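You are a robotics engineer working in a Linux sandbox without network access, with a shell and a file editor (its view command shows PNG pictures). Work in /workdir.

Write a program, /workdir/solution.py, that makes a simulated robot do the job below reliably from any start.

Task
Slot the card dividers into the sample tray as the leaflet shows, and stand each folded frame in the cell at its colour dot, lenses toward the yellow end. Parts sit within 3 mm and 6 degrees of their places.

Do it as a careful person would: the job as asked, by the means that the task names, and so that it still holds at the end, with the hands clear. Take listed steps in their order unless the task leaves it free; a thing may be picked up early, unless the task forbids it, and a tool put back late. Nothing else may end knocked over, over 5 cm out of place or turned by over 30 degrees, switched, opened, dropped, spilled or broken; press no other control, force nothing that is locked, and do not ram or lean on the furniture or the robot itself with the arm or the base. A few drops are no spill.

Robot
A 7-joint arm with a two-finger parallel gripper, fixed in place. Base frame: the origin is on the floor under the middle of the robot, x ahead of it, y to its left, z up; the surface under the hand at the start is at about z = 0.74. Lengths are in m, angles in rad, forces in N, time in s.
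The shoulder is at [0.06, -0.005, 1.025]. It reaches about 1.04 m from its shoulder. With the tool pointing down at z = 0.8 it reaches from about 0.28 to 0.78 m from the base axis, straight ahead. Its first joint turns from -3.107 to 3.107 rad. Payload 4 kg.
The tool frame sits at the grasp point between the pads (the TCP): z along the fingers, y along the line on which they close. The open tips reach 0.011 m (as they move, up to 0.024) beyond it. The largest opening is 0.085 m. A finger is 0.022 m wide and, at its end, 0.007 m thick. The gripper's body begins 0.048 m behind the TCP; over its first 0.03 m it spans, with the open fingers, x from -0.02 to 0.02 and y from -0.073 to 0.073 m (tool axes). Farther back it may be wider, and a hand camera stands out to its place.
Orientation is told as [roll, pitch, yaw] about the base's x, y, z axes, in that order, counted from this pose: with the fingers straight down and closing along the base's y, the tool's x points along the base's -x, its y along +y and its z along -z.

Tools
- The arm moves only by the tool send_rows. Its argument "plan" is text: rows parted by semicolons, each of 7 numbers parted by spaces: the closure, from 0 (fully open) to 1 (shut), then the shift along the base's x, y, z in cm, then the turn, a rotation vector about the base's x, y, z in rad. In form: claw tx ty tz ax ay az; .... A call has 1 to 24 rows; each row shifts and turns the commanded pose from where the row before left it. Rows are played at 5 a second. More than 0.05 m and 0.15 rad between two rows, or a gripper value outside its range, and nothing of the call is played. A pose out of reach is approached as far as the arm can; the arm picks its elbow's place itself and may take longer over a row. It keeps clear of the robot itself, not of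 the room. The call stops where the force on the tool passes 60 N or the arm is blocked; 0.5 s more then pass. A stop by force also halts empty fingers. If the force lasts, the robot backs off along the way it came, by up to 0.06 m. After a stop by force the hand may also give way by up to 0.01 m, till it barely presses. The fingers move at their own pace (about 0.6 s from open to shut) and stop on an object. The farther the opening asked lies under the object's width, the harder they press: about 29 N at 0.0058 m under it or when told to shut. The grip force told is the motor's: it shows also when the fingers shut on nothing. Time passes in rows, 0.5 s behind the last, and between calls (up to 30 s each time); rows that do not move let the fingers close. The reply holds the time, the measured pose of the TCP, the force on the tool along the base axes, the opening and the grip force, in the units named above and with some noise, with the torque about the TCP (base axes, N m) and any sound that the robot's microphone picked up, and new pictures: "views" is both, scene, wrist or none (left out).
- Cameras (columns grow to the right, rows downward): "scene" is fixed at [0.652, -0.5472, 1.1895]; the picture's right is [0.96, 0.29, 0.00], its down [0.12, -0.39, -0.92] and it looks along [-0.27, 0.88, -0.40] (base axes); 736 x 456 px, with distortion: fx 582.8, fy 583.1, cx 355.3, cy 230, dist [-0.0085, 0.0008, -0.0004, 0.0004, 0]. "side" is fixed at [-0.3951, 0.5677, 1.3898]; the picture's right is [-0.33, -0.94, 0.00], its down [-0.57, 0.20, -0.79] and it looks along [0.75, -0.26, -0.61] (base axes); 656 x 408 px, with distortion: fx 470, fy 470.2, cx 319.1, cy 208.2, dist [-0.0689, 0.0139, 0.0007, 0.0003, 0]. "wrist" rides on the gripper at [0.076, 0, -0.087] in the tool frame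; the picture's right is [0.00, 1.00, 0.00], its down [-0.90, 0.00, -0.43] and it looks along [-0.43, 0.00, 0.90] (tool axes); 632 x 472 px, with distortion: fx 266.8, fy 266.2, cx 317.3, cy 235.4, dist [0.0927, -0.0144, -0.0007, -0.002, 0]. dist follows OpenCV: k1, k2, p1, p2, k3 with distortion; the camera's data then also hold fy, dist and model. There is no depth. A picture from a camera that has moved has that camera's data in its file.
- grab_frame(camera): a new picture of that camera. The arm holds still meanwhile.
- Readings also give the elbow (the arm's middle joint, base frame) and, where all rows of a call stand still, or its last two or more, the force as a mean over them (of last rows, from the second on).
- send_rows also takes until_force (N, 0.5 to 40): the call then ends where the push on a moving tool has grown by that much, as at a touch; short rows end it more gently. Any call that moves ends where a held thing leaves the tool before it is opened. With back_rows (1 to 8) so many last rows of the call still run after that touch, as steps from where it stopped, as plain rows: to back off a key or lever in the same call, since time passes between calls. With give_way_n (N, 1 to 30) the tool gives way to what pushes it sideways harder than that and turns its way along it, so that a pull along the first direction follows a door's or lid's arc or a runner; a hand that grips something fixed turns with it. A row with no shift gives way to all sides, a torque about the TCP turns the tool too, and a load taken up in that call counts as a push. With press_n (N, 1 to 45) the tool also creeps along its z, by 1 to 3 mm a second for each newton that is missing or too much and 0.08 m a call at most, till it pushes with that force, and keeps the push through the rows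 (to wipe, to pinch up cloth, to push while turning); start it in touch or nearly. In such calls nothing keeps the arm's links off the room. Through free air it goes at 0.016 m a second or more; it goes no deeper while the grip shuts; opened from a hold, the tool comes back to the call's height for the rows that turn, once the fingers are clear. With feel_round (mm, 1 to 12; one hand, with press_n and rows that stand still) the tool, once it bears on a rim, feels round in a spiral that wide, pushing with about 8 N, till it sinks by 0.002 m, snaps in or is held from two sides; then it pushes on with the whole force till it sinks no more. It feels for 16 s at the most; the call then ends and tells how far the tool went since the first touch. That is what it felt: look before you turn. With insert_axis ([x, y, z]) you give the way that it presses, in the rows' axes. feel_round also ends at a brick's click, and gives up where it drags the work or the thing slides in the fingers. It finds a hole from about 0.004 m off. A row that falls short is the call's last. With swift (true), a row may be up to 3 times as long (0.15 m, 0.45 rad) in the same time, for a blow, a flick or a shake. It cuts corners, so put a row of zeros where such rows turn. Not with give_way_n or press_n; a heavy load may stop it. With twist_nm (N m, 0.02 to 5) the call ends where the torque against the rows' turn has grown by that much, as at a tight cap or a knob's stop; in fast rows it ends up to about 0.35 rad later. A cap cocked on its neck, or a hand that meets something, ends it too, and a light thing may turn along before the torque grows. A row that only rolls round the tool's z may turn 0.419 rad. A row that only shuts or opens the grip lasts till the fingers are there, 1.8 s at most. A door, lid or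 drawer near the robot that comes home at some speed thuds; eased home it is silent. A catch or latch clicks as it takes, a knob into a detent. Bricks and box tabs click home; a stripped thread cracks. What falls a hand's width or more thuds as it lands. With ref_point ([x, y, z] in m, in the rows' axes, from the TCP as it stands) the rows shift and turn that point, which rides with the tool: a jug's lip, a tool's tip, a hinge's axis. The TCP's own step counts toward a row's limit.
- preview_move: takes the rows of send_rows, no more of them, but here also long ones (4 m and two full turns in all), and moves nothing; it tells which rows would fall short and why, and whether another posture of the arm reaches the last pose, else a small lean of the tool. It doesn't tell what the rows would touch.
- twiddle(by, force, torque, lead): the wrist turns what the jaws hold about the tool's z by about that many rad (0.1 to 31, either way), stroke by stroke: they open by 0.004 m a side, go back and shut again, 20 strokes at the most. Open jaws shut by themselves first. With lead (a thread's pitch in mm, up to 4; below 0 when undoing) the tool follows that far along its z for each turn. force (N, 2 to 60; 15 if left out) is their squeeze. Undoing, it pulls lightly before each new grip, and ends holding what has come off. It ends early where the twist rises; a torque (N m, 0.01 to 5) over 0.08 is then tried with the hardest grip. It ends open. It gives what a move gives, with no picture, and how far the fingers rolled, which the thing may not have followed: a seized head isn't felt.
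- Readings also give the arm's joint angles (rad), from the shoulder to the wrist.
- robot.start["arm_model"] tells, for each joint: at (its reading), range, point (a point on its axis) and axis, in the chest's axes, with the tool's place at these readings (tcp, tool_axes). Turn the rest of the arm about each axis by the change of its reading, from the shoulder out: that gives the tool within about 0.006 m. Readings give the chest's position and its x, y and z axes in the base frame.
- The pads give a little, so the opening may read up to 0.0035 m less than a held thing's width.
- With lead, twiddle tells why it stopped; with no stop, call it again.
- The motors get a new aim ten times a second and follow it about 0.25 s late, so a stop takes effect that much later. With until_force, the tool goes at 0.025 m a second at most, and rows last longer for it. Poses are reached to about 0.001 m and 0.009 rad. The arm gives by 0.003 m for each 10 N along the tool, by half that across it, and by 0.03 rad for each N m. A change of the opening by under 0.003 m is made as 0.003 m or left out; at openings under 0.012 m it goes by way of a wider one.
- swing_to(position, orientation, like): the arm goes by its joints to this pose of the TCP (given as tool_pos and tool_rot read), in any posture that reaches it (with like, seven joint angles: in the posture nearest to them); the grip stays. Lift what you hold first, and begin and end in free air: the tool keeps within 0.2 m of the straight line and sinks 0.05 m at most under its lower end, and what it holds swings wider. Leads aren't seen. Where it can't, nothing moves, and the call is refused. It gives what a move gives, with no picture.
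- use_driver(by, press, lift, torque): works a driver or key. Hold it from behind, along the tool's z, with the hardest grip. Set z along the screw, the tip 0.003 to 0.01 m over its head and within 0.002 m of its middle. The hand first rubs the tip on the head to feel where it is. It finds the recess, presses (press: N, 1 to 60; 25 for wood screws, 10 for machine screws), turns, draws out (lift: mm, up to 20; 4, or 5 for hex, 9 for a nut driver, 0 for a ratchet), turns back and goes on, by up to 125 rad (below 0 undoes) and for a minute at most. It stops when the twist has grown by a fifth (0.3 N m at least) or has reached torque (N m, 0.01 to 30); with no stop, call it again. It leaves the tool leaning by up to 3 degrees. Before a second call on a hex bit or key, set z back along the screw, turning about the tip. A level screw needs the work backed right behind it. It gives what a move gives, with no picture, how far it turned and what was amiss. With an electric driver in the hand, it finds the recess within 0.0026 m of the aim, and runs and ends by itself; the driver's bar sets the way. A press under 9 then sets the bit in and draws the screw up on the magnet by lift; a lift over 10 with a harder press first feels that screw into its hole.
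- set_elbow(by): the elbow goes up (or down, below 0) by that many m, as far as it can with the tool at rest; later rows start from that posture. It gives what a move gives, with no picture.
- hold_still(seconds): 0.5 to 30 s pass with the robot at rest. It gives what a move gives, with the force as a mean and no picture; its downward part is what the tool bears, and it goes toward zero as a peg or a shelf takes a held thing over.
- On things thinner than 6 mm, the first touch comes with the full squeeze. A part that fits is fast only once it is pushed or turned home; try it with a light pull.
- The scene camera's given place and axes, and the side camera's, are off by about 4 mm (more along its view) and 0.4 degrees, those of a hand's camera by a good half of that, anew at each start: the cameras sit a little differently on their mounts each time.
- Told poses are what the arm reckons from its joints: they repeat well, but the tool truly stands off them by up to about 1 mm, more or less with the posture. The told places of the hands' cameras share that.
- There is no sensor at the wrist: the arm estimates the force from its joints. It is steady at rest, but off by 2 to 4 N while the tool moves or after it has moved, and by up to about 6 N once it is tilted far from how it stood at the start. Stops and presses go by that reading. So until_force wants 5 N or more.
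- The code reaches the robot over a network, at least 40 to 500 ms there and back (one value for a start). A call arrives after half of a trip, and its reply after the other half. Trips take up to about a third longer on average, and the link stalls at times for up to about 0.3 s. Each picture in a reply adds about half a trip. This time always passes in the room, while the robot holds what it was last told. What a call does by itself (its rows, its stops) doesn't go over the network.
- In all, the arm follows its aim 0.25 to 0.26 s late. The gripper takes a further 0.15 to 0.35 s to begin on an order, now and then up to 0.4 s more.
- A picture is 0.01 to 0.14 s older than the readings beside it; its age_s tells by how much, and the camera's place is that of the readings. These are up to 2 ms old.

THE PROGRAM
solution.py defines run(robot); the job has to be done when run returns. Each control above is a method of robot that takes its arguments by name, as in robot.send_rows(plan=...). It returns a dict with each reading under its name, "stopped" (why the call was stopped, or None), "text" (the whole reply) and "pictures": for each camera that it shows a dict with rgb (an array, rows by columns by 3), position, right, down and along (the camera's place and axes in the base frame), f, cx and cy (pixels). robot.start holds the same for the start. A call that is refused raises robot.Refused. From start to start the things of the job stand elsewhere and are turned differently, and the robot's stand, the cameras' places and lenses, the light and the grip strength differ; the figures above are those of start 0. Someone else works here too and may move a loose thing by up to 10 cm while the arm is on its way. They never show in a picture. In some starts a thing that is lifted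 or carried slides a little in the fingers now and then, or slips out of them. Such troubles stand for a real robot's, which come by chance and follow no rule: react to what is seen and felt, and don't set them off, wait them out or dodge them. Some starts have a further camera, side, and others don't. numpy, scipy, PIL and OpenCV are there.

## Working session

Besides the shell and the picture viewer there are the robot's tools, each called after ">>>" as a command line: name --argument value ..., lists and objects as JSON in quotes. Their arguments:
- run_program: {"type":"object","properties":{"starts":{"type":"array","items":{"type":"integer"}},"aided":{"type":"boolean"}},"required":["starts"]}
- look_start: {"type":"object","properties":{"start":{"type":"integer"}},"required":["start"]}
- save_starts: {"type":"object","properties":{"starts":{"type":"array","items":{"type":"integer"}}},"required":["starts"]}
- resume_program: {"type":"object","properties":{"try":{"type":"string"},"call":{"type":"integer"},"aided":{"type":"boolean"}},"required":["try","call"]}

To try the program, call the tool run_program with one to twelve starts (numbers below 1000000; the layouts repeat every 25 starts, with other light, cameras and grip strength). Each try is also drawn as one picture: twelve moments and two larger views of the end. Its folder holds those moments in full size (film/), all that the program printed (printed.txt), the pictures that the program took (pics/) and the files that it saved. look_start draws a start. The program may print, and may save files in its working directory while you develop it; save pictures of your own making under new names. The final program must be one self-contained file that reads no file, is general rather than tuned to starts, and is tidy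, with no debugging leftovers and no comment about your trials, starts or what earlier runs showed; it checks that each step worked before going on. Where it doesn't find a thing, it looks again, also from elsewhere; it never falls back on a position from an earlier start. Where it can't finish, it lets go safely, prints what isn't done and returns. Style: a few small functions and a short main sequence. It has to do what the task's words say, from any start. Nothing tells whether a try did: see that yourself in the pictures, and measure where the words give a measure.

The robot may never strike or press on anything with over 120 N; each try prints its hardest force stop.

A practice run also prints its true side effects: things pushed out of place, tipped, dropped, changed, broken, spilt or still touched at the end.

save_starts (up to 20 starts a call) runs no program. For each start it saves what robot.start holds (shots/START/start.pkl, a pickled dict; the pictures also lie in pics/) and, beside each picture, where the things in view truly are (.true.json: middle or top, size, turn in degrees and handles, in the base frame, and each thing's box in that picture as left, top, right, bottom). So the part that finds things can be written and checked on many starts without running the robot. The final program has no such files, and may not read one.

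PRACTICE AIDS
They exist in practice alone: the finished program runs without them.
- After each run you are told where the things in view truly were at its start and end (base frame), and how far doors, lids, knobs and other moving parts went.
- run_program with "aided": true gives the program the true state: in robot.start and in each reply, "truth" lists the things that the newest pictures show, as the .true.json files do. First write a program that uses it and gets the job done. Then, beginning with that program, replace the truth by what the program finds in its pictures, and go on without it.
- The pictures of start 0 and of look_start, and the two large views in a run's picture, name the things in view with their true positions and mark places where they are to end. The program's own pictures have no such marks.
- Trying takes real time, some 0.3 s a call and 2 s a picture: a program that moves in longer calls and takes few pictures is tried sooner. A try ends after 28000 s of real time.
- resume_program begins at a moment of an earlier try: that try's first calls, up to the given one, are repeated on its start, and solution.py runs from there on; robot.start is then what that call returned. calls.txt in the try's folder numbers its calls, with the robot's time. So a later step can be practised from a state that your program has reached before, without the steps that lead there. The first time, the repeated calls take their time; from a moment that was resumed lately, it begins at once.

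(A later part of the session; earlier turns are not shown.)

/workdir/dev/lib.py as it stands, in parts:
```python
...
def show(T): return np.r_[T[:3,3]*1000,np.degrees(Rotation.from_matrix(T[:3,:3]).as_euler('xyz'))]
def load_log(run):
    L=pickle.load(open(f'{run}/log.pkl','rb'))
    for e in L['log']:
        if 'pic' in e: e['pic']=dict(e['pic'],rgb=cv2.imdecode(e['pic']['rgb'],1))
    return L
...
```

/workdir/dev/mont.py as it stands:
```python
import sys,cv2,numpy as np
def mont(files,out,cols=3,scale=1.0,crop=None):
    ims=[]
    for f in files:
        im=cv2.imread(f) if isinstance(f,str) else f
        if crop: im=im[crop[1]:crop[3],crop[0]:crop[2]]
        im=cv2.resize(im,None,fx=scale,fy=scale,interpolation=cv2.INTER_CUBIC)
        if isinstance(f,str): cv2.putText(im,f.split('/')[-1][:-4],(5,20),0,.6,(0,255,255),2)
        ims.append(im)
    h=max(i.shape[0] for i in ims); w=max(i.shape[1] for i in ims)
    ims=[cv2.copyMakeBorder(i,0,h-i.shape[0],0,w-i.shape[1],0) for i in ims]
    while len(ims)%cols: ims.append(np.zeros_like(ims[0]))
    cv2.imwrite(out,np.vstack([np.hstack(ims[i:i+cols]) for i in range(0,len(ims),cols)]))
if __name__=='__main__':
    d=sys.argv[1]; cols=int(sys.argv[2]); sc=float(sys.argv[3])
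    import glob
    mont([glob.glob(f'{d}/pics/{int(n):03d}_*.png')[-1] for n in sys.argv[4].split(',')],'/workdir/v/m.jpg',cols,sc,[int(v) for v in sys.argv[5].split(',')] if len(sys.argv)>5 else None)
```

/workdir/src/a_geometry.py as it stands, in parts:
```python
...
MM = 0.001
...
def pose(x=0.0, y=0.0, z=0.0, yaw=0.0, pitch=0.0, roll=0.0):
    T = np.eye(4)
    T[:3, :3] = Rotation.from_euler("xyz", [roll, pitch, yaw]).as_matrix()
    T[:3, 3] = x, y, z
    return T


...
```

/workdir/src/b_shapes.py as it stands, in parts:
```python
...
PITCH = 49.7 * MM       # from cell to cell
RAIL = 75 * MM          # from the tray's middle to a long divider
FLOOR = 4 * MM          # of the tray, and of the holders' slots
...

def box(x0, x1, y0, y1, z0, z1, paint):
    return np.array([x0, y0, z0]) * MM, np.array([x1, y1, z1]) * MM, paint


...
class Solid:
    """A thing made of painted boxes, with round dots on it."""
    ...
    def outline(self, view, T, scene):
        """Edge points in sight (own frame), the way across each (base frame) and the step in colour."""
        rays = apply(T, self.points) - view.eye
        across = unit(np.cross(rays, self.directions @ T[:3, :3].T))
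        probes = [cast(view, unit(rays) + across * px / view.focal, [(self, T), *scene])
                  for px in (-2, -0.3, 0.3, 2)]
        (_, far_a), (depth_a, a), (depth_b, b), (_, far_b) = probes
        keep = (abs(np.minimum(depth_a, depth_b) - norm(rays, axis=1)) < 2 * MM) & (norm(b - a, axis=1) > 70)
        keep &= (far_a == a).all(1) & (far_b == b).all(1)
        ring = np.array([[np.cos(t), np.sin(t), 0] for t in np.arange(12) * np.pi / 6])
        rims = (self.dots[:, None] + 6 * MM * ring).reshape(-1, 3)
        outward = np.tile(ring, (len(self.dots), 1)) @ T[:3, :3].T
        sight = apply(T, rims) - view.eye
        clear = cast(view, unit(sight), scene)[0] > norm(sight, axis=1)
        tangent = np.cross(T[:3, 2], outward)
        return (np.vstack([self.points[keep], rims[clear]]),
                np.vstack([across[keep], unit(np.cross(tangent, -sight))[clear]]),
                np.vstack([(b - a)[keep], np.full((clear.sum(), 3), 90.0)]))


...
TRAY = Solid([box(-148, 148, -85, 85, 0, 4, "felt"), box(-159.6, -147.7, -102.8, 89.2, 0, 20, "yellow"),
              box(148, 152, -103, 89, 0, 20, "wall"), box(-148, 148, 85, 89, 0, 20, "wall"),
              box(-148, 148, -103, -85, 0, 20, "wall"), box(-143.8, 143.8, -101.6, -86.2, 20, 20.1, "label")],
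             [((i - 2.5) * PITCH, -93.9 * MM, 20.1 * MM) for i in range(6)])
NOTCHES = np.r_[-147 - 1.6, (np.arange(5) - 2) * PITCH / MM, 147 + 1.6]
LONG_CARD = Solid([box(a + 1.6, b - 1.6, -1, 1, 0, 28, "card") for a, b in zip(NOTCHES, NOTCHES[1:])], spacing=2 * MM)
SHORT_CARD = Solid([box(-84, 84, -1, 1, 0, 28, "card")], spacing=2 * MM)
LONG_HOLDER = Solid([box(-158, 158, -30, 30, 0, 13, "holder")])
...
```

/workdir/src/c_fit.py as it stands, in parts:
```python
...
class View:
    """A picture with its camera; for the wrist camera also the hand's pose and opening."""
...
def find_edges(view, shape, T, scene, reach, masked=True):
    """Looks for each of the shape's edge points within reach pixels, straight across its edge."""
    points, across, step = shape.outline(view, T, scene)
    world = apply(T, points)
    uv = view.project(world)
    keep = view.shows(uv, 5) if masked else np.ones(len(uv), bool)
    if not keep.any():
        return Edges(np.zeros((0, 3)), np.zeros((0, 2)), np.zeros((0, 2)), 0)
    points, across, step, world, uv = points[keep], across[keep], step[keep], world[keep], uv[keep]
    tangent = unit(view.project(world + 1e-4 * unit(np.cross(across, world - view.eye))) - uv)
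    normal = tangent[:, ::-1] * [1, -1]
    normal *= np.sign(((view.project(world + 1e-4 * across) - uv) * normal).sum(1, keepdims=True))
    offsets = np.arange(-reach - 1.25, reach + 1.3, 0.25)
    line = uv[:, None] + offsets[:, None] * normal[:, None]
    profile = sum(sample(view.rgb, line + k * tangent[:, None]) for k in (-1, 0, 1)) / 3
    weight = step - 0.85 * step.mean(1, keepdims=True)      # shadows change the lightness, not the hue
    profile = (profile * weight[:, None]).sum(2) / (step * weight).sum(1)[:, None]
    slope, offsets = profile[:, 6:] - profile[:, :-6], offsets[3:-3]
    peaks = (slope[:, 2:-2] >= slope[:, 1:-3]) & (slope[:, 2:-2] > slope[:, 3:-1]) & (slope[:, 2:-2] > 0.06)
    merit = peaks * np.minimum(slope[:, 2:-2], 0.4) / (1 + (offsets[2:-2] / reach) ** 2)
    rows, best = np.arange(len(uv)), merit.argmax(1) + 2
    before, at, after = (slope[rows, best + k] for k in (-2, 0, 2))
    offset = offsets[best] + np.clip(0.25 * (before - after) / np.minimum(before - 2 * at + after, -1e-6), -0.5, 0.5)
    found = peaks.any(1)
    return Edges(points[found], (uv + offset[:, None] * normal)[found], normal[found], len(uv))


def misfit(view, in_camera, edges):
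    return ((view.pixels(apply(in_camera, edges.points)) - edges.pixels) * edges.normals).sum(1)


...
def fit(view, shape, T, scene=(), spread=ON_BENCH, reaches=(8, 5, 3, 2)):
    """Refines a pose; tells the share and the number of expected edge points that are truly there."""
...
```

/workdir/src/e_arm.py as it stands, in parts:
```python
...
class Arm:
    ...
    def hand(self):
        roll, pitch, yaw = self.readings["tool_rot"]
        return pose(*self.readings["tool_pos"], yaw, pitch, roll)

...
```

View /workdir/v/m.jpg

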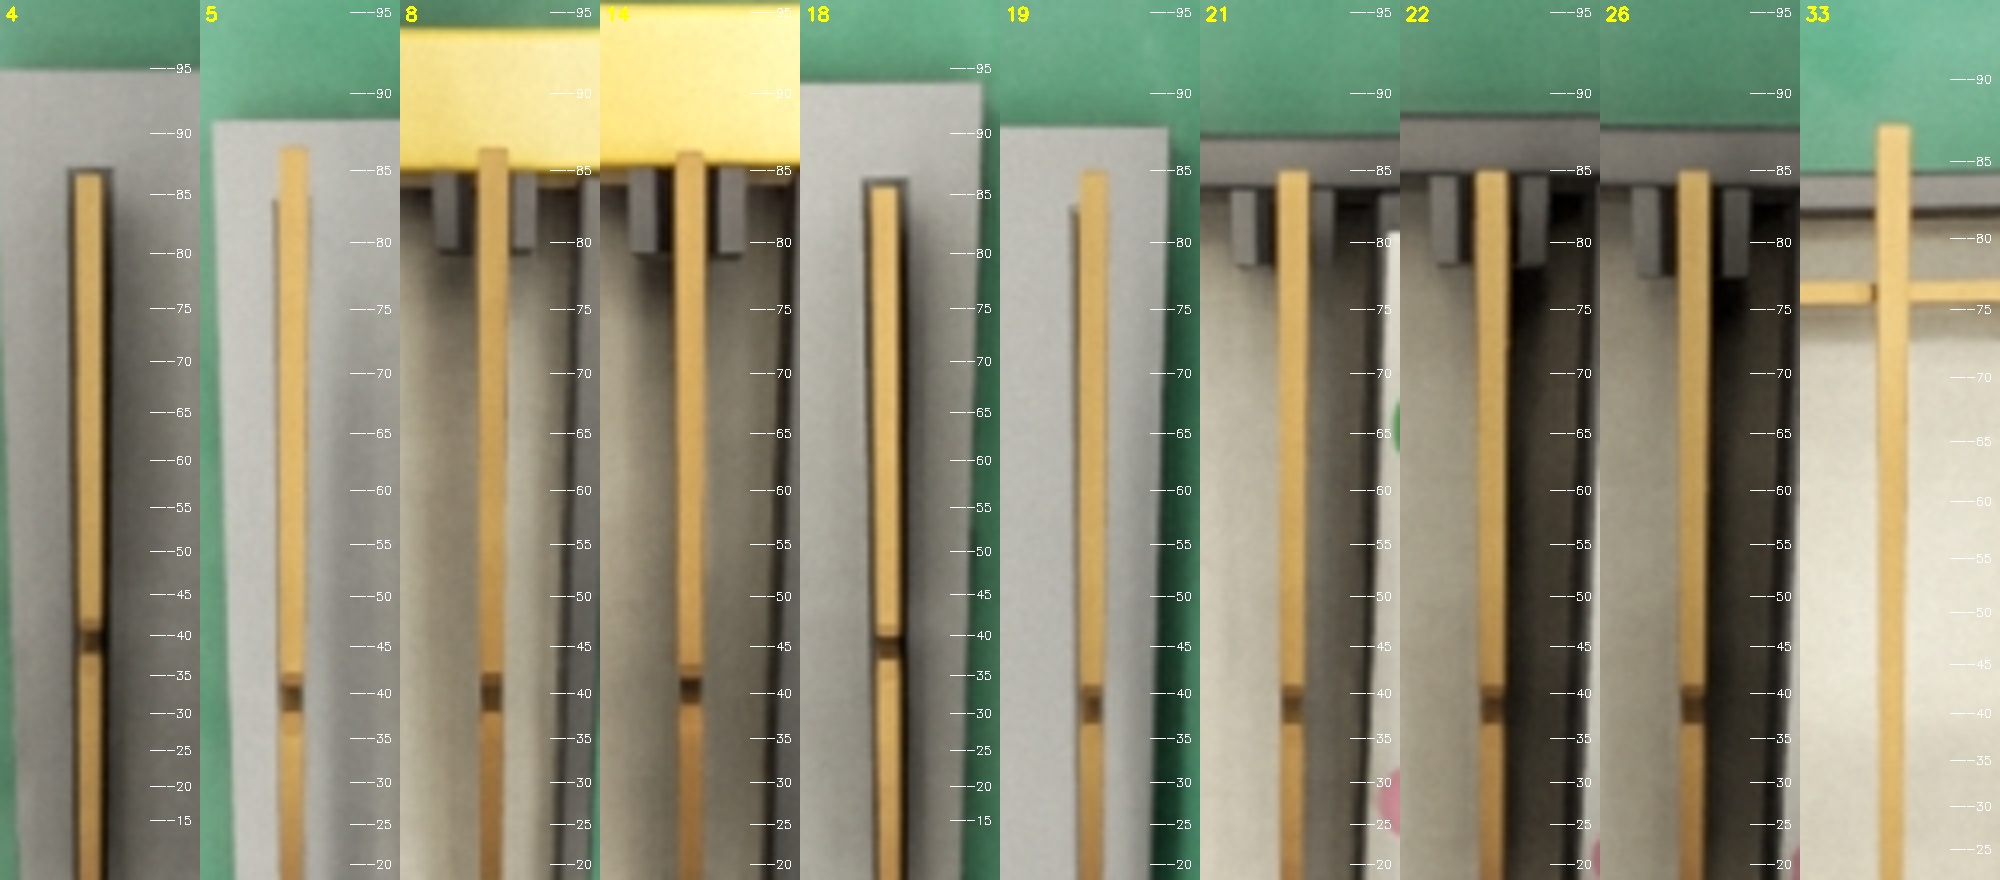

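```bash
cd /workdir; python3 - <<'E'
p='src/b_shapes.py'; s=open(p).read()
s=s.replace('''NOTCHES = np.r_[-147 - 1.6, (np.arange(5) - 2) * PITCH / MM, 147 + 1.6]
LONG_CARD = Solid([box(a + 1.6, b - 1.6, -1, 1, 0, 28, "card") for a, b in zip(NOTCHES, NOTCHES[1:])], spacing=2 * MM)
''','''LONG_CARD = Solid([box(-147, 147, -1, 1, 0, 28, "card")], spacing=2 * MM)
''')
s=s.replace('''        keep &= (far_a == a).all(1) & (far_b == b).all(1)
''','''        keep &= (abs(contrast(far_a - a, b - a)) < 0.4) & (abs(contrast(far_b - b, b - a)) < 0.4)
''')
s=s.replace('''def box(x0''','''def contrast(colours, step):
    """How far colours go along a step in colour. Lightness counts little, as shadows change it."""
    weight = step - 0.85 * step.mean(-1, keepdims=True)
    return (colours * weight).sum(-1) / ((step * weight).sum(-1) + 1e-9)


def box(x0''')
open(p,'w').write(s)
p='src/c_fit.py'; s=open(p).read()
s=s.replace("""    weight = step - 0.85 * step.mean(1, keepdims=True)      # shadows change the lightness, not the hue
    profile = (profile * weight[:, None]).sum(2) / (step * weight).sum(1)[:, None]
""","""    profile = contrast(profile, step[:, None])
""")
open(p,'w').write(s)
E
python3 - <<'E'
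import sys; sys.path.insert(0,'/workdir/dev')
from lib import *
L=load_log('/workdir/runs/008_start4'); M=L['mount']; L=L['log']
tray=pose(.4218,.3625,.7395,np.radians(-46.3))
for n,target,S,held in [(i,pose(0,-RAIL,FLOOR,np.pi),LONG_CARD,pose(.06,0,-.0425)) for i in range(20,30)]+[(i,pose(-2*PITCH,0,FLOOR,-np.pi/2),SHORT_CARD,pose(-.003,0,-.036)) for i in range(34,45)]+[(i,pose(PITCH,0,FLOOR,np.pi/2),SHORT_CARD,pose(-.003,0,-.036)) for i in range(49,58)]:
    e=L[n]; v=View(e['pic'],M,e['width'])
    sc=[] if S is LONG_CARD else [(LONG_CARD,tray@pose(0,y,FLOOR)) for y in (RAIL,-RAIL)]
    f=fit(v,TRAY,tray,[(S,v.hand@held)]+sc,reaches=(8,5,3,2)); 
    g=fit(v,S,v.hand@held,[(TRAY,f.pose)]+sc,np.array([.003,.002,.0005,.005,.005,.01]),(8,4,2))
    E=find_edges(v,S,g.pose,[(TRAY,f.pose)]+sc,3); r=misfit(v,inv(v.camera)@g.pose,E); k=abs(E.normals[:,1])>.7
    print(n,show(inv(v.hand)@g.pose),show(inv(f.pose@target)@g.pose)[:3],np.round(g[1:],2),np.round(f[1:],2),[(int(p[0]*1000),round(float(x),1)) for p,x in zip(E.points[k],r[k])][::2])
E
```

```text
20 [ 61.97   0.16 -42.36  -0.     0.07  -0.23] [ 1.52 -1.22 73.84] [  0.87 109.  ] [  0.77 195.  ] [(-147, -0.0)]
21 [ 59.84   0.25 -42.36  -0.     0.05  -0.19] [-1.59  0.36 19.38] [  0.75 101.  ] [  0.8 155. ] [(-147, -0.0)]
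22 [ 62.02   0.12 -42.46  -0.     0.02  -0.06] [ 0.33 -0.4   3.79] [ 0.64 84.  ] [  0.7 135. ] [(-147, -0.1)]
23 [ 62.01   0.17 -42.45  -0.     0.02  -0.02] [ 0.29 -0.39  4.05] [ 0.71 94.  ] [  0.7 139. ] [(-147, -0.1)]
24 [ 62.     0.16 -42.45  -0.     0.02  -0.04] [ 0.34 -0.62  4.99] [ 0.67 89.  ] [  0.7 140. ] [(-147, -0.0)]
25 [ 59.32   0.07 -42.44  -0.     0.01  -0.14] [-3.34 -0.15  3.49] [ 0.69 95.  ] [  0.72 131.  ] [(-147, 0.1)]
26 [ 59.3    0.06 -42.44  -0.     0.02  -0.15] [-3.32 -0.1   3.72] [ 0.68 93.  ] [  0.73 133.  ] [(-147, 0.0)]
27 [ 59.37   0.05 -42.45  -0.     0.01  -0.14] [-3.22 -0.4   4.54] [ 0.69 95.  ] [  0.73 131.  ] [(-147, 0.0)]
28 [ 62.01   0.19 -42.46  -0.     0.01  -0.01] [ 0.33 -0.65  4.06] [ 0.7 93. ] [  0.69 144.  ] [(-147, -0.0)]
29 [ 62.05   0.17 -42.47  -0.     0.01  -0.02] [ 0.36 -0.76  0.14] [ 0.72 95.  ] [  0.72 147.  ] [(-147, -0.1)]
34 [ -3.3    0.46 -35.85  -0.01   0.01  -0.1 ] [-0.63  1.   32.45] [  0.86 112.  ] [ 1. 98.] [(-84, -0.0)]
35 [ -3.29   0.49 -35.85  -0.01   0.01  -0.16] [-0.48 -0.09 32.78] [  0.9 117. ] [ 0.99 96.  ] [(-84, -0.0)]
36 [ -3.32   0.48 -35.85  -0.01   0.01  -0.15] [ 0.36  0.05 32.86] [  0.9 113. ] [  0.98 106.  ] [(-84, -0.0)]
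37 [ -3.25   0.45 -35.84  -0.     0.01  -0.17] [-0.53 -0.43 12.14] [  0.79 100.  ] [  0.85 114.  ] [(-84, -0.0)]
38 [ -3.24   0.41 -35.85  -0.     0.01  -0.07] [ 0.58 -0.44 12.46] [  0.82 103.  ] [  0.79 110.  ] [(-84, -0.0)]
39 [ -3.25   0.43 -35.85  -0.     0.01  -0.09] [ 0.59 -0.06 13.35] [  0.86 108.  ] [  0.84 116.  ] [(-84, 0.0)]
40 [ -3.25   0.4  -35.85  -0.     0.01  -0.05] [-0.55 -0.45 12.3 ] [  0.8 101. ] [  0.85 111.  ] [(-84, 0.0)]
41 [ -3.25   0.44 -35.84  -0.     0.01  -0.14] [-0.59 -0.34 12.42] [  0.79 100.  ] [  0.87 116.  ] [(-84, -0.0)]
42 [ -3.25   0.45 -35.84  -0.     0.01  -0.17] [-0.56 -0.26 12.44] [ 0.77 98.  ] [  0.77 105.  ] [(-84, -0.0)]
43 [ -3.24   0.44 -35.85  -0.     0.01  -0.11] [ 0.6   0.26 12.57] [ 0.75 95.  ] [  0.82 116.  ] [(-84, -0.1)]
44 [ -3.25   0.45 -35.85  -0.     0.01  -0.18] [ 0.61 -0.14  7.61] [ 0.77 97.  ] [  0.72 102.  ] [(-84, -0.0)]
49 [ -2.36   0.47 -35.85  -0.     0.02  -0.12] [ 0.23 -0.4  32.53] [  0.89 110.  ] [  0.9 362. ] [(-84, -0.0)]
50 [ -2.4    0.42 -35.85  -0.     0.01  -0.1 ] [ 0.77 -0.16 15.98] [  0.83 102.  ] [  0.93 335.  ] [(-84, -0.0)]
51 [ -2.4    0.37 -35.85  -0.     0.02  -0.03] [ 0.87 -0.25 16.59] [  0.82 102.  ] [  0.97 359.  ] [(-84, -0.0)]
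52 [ -2.39   0.4  -35.85  -0.     0.01  -0.09] [ 0.84 -0.37 16.52] [  0.85 104.  ] [  0.96 358.  ] [(-84, -0.0)]
53 [ -2.44   0.42 -35.85  -0.     0.01  -0.12] [ 0.75 -0.24 16.18] [  0.85 105.  ] [  0.96 351.  ] [(-84, -0.0)]
54 [ -2.43   0.4  -35.85  -0.     0.01  -0.1 ] [-0.82 -0.37 16.3 ] [  0.85 105.  ] [  0.92 341.  ] [(-84, -0.0)]
55 [ -2.42   0.42 -35.86  -0.     0.01  -0.11] [-0.81 -0.24 16.67] [  0.8 100. ] [  0.92 340.  ] [(-84, 0.0)]
56 [ -2.41   0.41 -35.85  -0.     0.01  -0.11] [ 0.41 -0.34 15.64] [  0.81 100.  ] [  0.94 354.  ] [(-84, -0.0)]
57 [ -2.44   0.44 -35.85  -0.     0.01  -0.15] [ 0.39 -0.5  12.02] [ 0.8 98. ] [  0.95 331.  ] [(-84, -0.0)]
```

```bash
cd /workdir; ls; ls src dev runs; wc -l src/*.py; cat src/a_geometry.py src/b_shapes.py
```

```text
dev
pics
runs
shots
solution.py
src
start0
v
dev:
aid.py
ba0.pkl
base.py
build.py
cam.py
ex1.py
ex2.py
ex3.py
ex4.py
ex5.py
frame_ba.py
gather.py
geo.py
lay.py
lib.py
lm.py
mont.py
t_cal.py
t_spot.py
tray_ba.py
tray_ba2.py

runs:
003_start0
004_start0
005_start10
006_start0
007_start0
008_start4

src:
a_geometry.py
b_shapes.py
c_fit.py
d_spot.py
e_arm.py
   62 src/a_geometry.py
  143 src/b_shapes.py
  139 src/c_fit.py
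  121 src/d_spot.py
  115 src/e_arm.py
  580 total
"""Slots the card dividers into the sample tray and stands each frame in the cell at its dot.

Things are found by fitting shape models to the wrist camera's pictures. Poses are 4 x 4
matrices in the base frame. The "hand" frame is the tool frame with z up: the fingers close
along its y, and the camera sits on its -x side.
"""
from collections import namedtuple

import cv2
import numpy as np
from numpy.linalg import inv, norm
from scipy.optimize import linear_sum_assignment
from scipy.spatial.transform import Rotation

MM = 0.001
TABLE = 0.74


# ---------------------------------------------------------------- poses

def pose(x=0.0, y=0.0, z=0.0, yaw=0.0, pitch=0.0, roll=0.0):
    T = np.eye(4)
    T[:3, :3] = Rotation.from_euler("xyz", [roll, pitch, yaw]).as_matrix()
    T[:3, 3] = x, y, z
    return T


def step_pose(step):
    """The pose for a shift and a rotation vector."""
    T = np.eye(4)
    T[:3, :3] = Rotation.from_rotvec(step[3:]).as_matrix()
    T[:3, 3] = step[:3]
    return T


def pose_step(T):
    return np.r_[T[:3, 3], Rotation.from_matrix(T[:3, :3]).as_rotvec()]


def apply(T, points):
    return points @ T[:3, :3].T + T[:3, 3]


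def unit(v):
    return v / (norm(v, axis=-1, keepdims=True) + 1e-12)


def wrap(angle):
    return (angle + np.pi) % (2 * np.pi) - np.pi


def yaw_of(T):
    return np.arctan2(T[1, 0], T[0, 0])


def raised(T, by):
    return pose(z=by) @ T


HALF_TURN = pose(yaw=np.pi)
MOUNT = pose(-0.0757, 0, 0.0864, pitch=-0.4454) @ pose(yaw=np.pi / 2, roll=np.pi)


# ---------------------------------------------------------------- shapes (sizes in mm)

BENCH = (70, 145, 105)
PAINT = {  # colour of the top and of the sides
    "wall": ((95, 90, 85), (35, 32, 30)), "yellow": ((250, 210, 85), (170, 120, 25)),
    "felt": ((215, 205, 190),) * 2, "label": ((245, 240, 230),) * 2,
    "card": ((215, 160, 85), (115, 75, 28)), "holder": ((140, 133, 130), (55, 60, 58)),
    "finger": ((35, 35, 33),) * 2}
FRAME_COLOURS = {"black": (35, 40, 38), "red": (150, 35, 30), "brown": (115, 65, 35),
                 "blue": (35, 55, 130), "pink": (215, 140, 150), "green": (35, 85, 50)}
DOT_COLOURS = {"black": (95, 90, 88), "red": (225, 95, 85), "brown": (155, 110, 85),
               "blue": (110, 135, 200), "pink": (245, 180, 195), "green": (115, 180, 115)}
PITCH = 49.7 * MM       # from cell to cell
RAIL = 75 * MM          # from the tray's middle to a long divider
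FLOOR = 4 * MM          # of the tray, and of the holders' slots
CARD_HEIGHT = 28 * MM
TIP = 24.2 * MM           # of nearly shut fingers, below the TCP


def contrast(colours, step):
    """How far colours go along a step in colour. Lightness counts little, as shadows change it."""
    weight = step - 0.85 * step.mean(-1, keepdims=True)
    return (colours * weight).sum(-1) / ((step * weight).sum(-1) + 1e-9)


def box(x0, x1, y0, y1, z0, z1, paint):
    return np.array([x0, y0, z0]) * MM, np.array([x1, y1, z1]) * MM, paint


def box_edges(boxes, spacing):
    """Points along the edges of boxes, and the edges' directions."""
    points, directions = [], []
    for low, high, _ in boxes:
        for axis in np.flatnonzero(high - low > 1.5 * MM):
            n = int((high - low)[axis] / spacing) + 1
            for corner in ((0, 0), (0, 1), (1, 0), (1, 1)):
                share = np.insert(np.tile(np.array(corner, float), (n, 1)), axis, (np.arange(n) + 0.5) / n, 1)
                points.append(low + share * (high - low))
                directions.append(np.tile(np.eye(3)[axis], (n, 1)))
    return np.vstack(points), np.vstack(directions)


class Solid:
    """A thing made of painted boxes, with round dots on it."""

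    def __init__(self, boxes, dots=(), spacing=4 * MM):
        self.boxes, self.dots = boxes, np.reshape(dots, (-1, 3))
        self.points, self.directions = box_edges(boxes, spacing)

    def outline(self, view, T, scene):
        """Edge points in sight (own frame), the way across each (base frame) and the step in colour."""
        rays = apply(T, self.points) - view.eye
        across = unit(np.cross(rays, self.directions @ T[:3, :3].T))
        probes = [cast(view, unit(rays) + across * px / view.focal, [(self, T), *scene])
                  for px in (-2, -0.3, 0.3, 2)]
        (_, far_a), (depth_a, a), (depth_b, b), (_, far_b) = probes
        keep = (abs(np.minimum(depth_a, depth_b) - norm(rays, axis=1)) < 2 * MM) & (norm(b - a, axis=1) > 70)
        keep &= (abs(contrast(far_a - a, b - a)) < 0.4) & (abs(contrast(far_b - b, b - a)) < 0.4)
        ring = np.array([[np.cos(t), np.sin(t), 0] for t in np.arange(12) * np.pi / 6])
        rims = (self.dots[:, None] + 6 * MM * ring).reshape(-1, 3)
        outward = np.tile(ring, (len(self.dots), 1)) @ T[:3, :3].T
        sight = apply(T, rims) - view.eye
        clear = cast(view, unit(sight), scene)[0] > norm(sight, axis=1)
        tangent = np.cross(T[:3, 2], outward)
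        return (np.vstack([self.points[keep], rims[clear]]),
                np.vstack([across[keep], unit(np.cross(tangent, -sight))[clear]]),
                np.vstack([(b - a)[keep], np.full((clear.sum(), 3), 90.0)]))


class Wire:
    """A spectacle frame, made of tubes. Its x runs along it, and its lenses face -y."""
    boxes = ()

    def __init__(self, colour, lines):
        self.colour = np.array(colour, float)
        self.lines = lines
        self.points = np.vstack([(p[1:] + p[:-1]) / 2 for p, _ in lines])
        self.directions = np.vstack([unit(p[1:] - p[:-1]) for p, _ in lines])
        self.radii = np.vstack([np.tile(r, (len(p) - 1, 1)) for p, r in lines])

    def outline(self, view, T, scene):
        sight = apply(inv(T), view.eye) - self.points
        across = np.cross(sight, self.directions)
        slanted = np.tile(norm(across, axis=1) > 0.4 * norm(sight, axis=1), 2)
        across = unit(across)
        half = norm(across * self.radii, axis=1, keepdims=True)
        points = np.vstack([self.points + half * across, self.points - half * across])
        outward = np.vstack([across, -across]) @ T[:3, :3].T
        rays = apply(T, points) - view.eye
        beside = unit(rays) + outward * 2 / view.focal
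        depth, behind = cast(view, beside, scene)
        keep = slanted & (depth > norm(rays, axis=1)) & ~self.covers(view, T, beside)
        keep &= norm(behind - self.colour, axis=1) > 50
        return points[keep], outward[keep], (behind - self.colour)[keep]

    def covers(self, view, T, rays):
        """Which of the rays from the camera meet a tube."""
        rays, centres = unit(rays @ T[:3, :3]), self.points - apply(inv(T), view.eye)
        miss = centres[None] - (rays @ centres.T)[..., None] * rays[:, None]
        return (norm(miss / self.radii, axis=2) < 1).any(1)


def tube(corners, radii):
    """A line of even short steps through the corners, with the tube's radii along x, y and z."""
    corners = np.array(corners, float)
    along = np.r_[0, np.cumsum(norm(np.diff(corners, axis=0), axis=1))]
    at = np.linspace(0, along[-1], int(along[-1] / 2) + 2)
    return np.stack([np.interp(at, along, c) for c in corners.T], 1) * MM, np.array(radii) * MM


def frame_lines():
    lines = [tube([(-8, -4.5, 30.4), (0, -5.5, 30.4), (8, -4.5, 30.4)], (1.7, 2.4, 1.7))]
    rim = [(34.6 + sx * (14.3 + 0.9 * sz) + 11.6 * np.cos(t), 21.3 + sz * 7.5 + 11.6 * np.sin(t))
           for k, (sx, sz) in enumerate(((1, 1), (-1, 1), (-1, -1), (1, -1)))
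           for t in (k + np.linspace(0, 1, 5)) * np.pi / 2]
    for side, fold in ((1, np.radians(8)), (-1, 0)):
        temple = [(side * (67.5 - s * np.cos(fold)), 5.5 + s * np.sin(fold), z)
                  for s, z in ((0, 32.1), (84, 32), (100, 24.8), (122, 3.7))]
        lines += [tube([(side * x, -3.9 - x / 36 + x * x / 670, z) for x, z in rim + rim[:1]], (2.1, 2.4, 2.1)),
                  tube(temple, (2.3, 1.45, 2.3)),
                  tube([(side * 60, -0.1, 32), (side * 66.4, 0.9, 32)], (2, 2.2, 2.5)),
                  tube([(side * 66.4, 0, 32), (side * 66.4, 6, 32)], (2, 2, 2.5))]
    return lines


def pads(opening):
    """The two finger pads in the hand frame."""
    half = opening / MM / 2
    tip = 11 + np.sqrt(57.5 ** 2 - (half - 5.5) ** 2) - 44
    return Solid([box(-11, 11, y, y + 7, -tip, 37 - tip, "finger") for y in (half, -half - 7)], spacing=1.5 * MM)


TRAY = Solid([box(-148, 148, -85, 85, 0, 4, "felt"), box(-159.6, -147.7, -102.8, 89.2, 0, 20, "yellow"),
              box(148, 152, -103, 89, 0, 20, "wall"), box(-148, 148, 85, 89, 0, 20, "wall"),
              box(-148, 148, -103, -85, 0, 20, "wall"), box(-143.8, 143.8, -101.6, -86.2, 20, 20.1, "label")],
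             [((i - 2.5) * PITCH, -93.9 * MM, 20.1 * MM) for i in range(6)])
LONG_CARD = Solid([box(-147, 147, -1, 1, 0, 28, "card")], spacing=2 * MM)
SHORT_CARD = Solid([box(-84, 84, -1, 1, 0, 28, "card")], spacing=2 * MM)
LONG_HOLDER = Solid([box(-158, 158, -30, 30, 0, 13, "holder")])
SHORT_HOLDER = Solid([box(-95, 95, -85, 85, 0, 13, "holder")])
FRAMES = {name: Wire(colour, frame_lines()) for name, colour in FRAME_COLOURS.items()}
```

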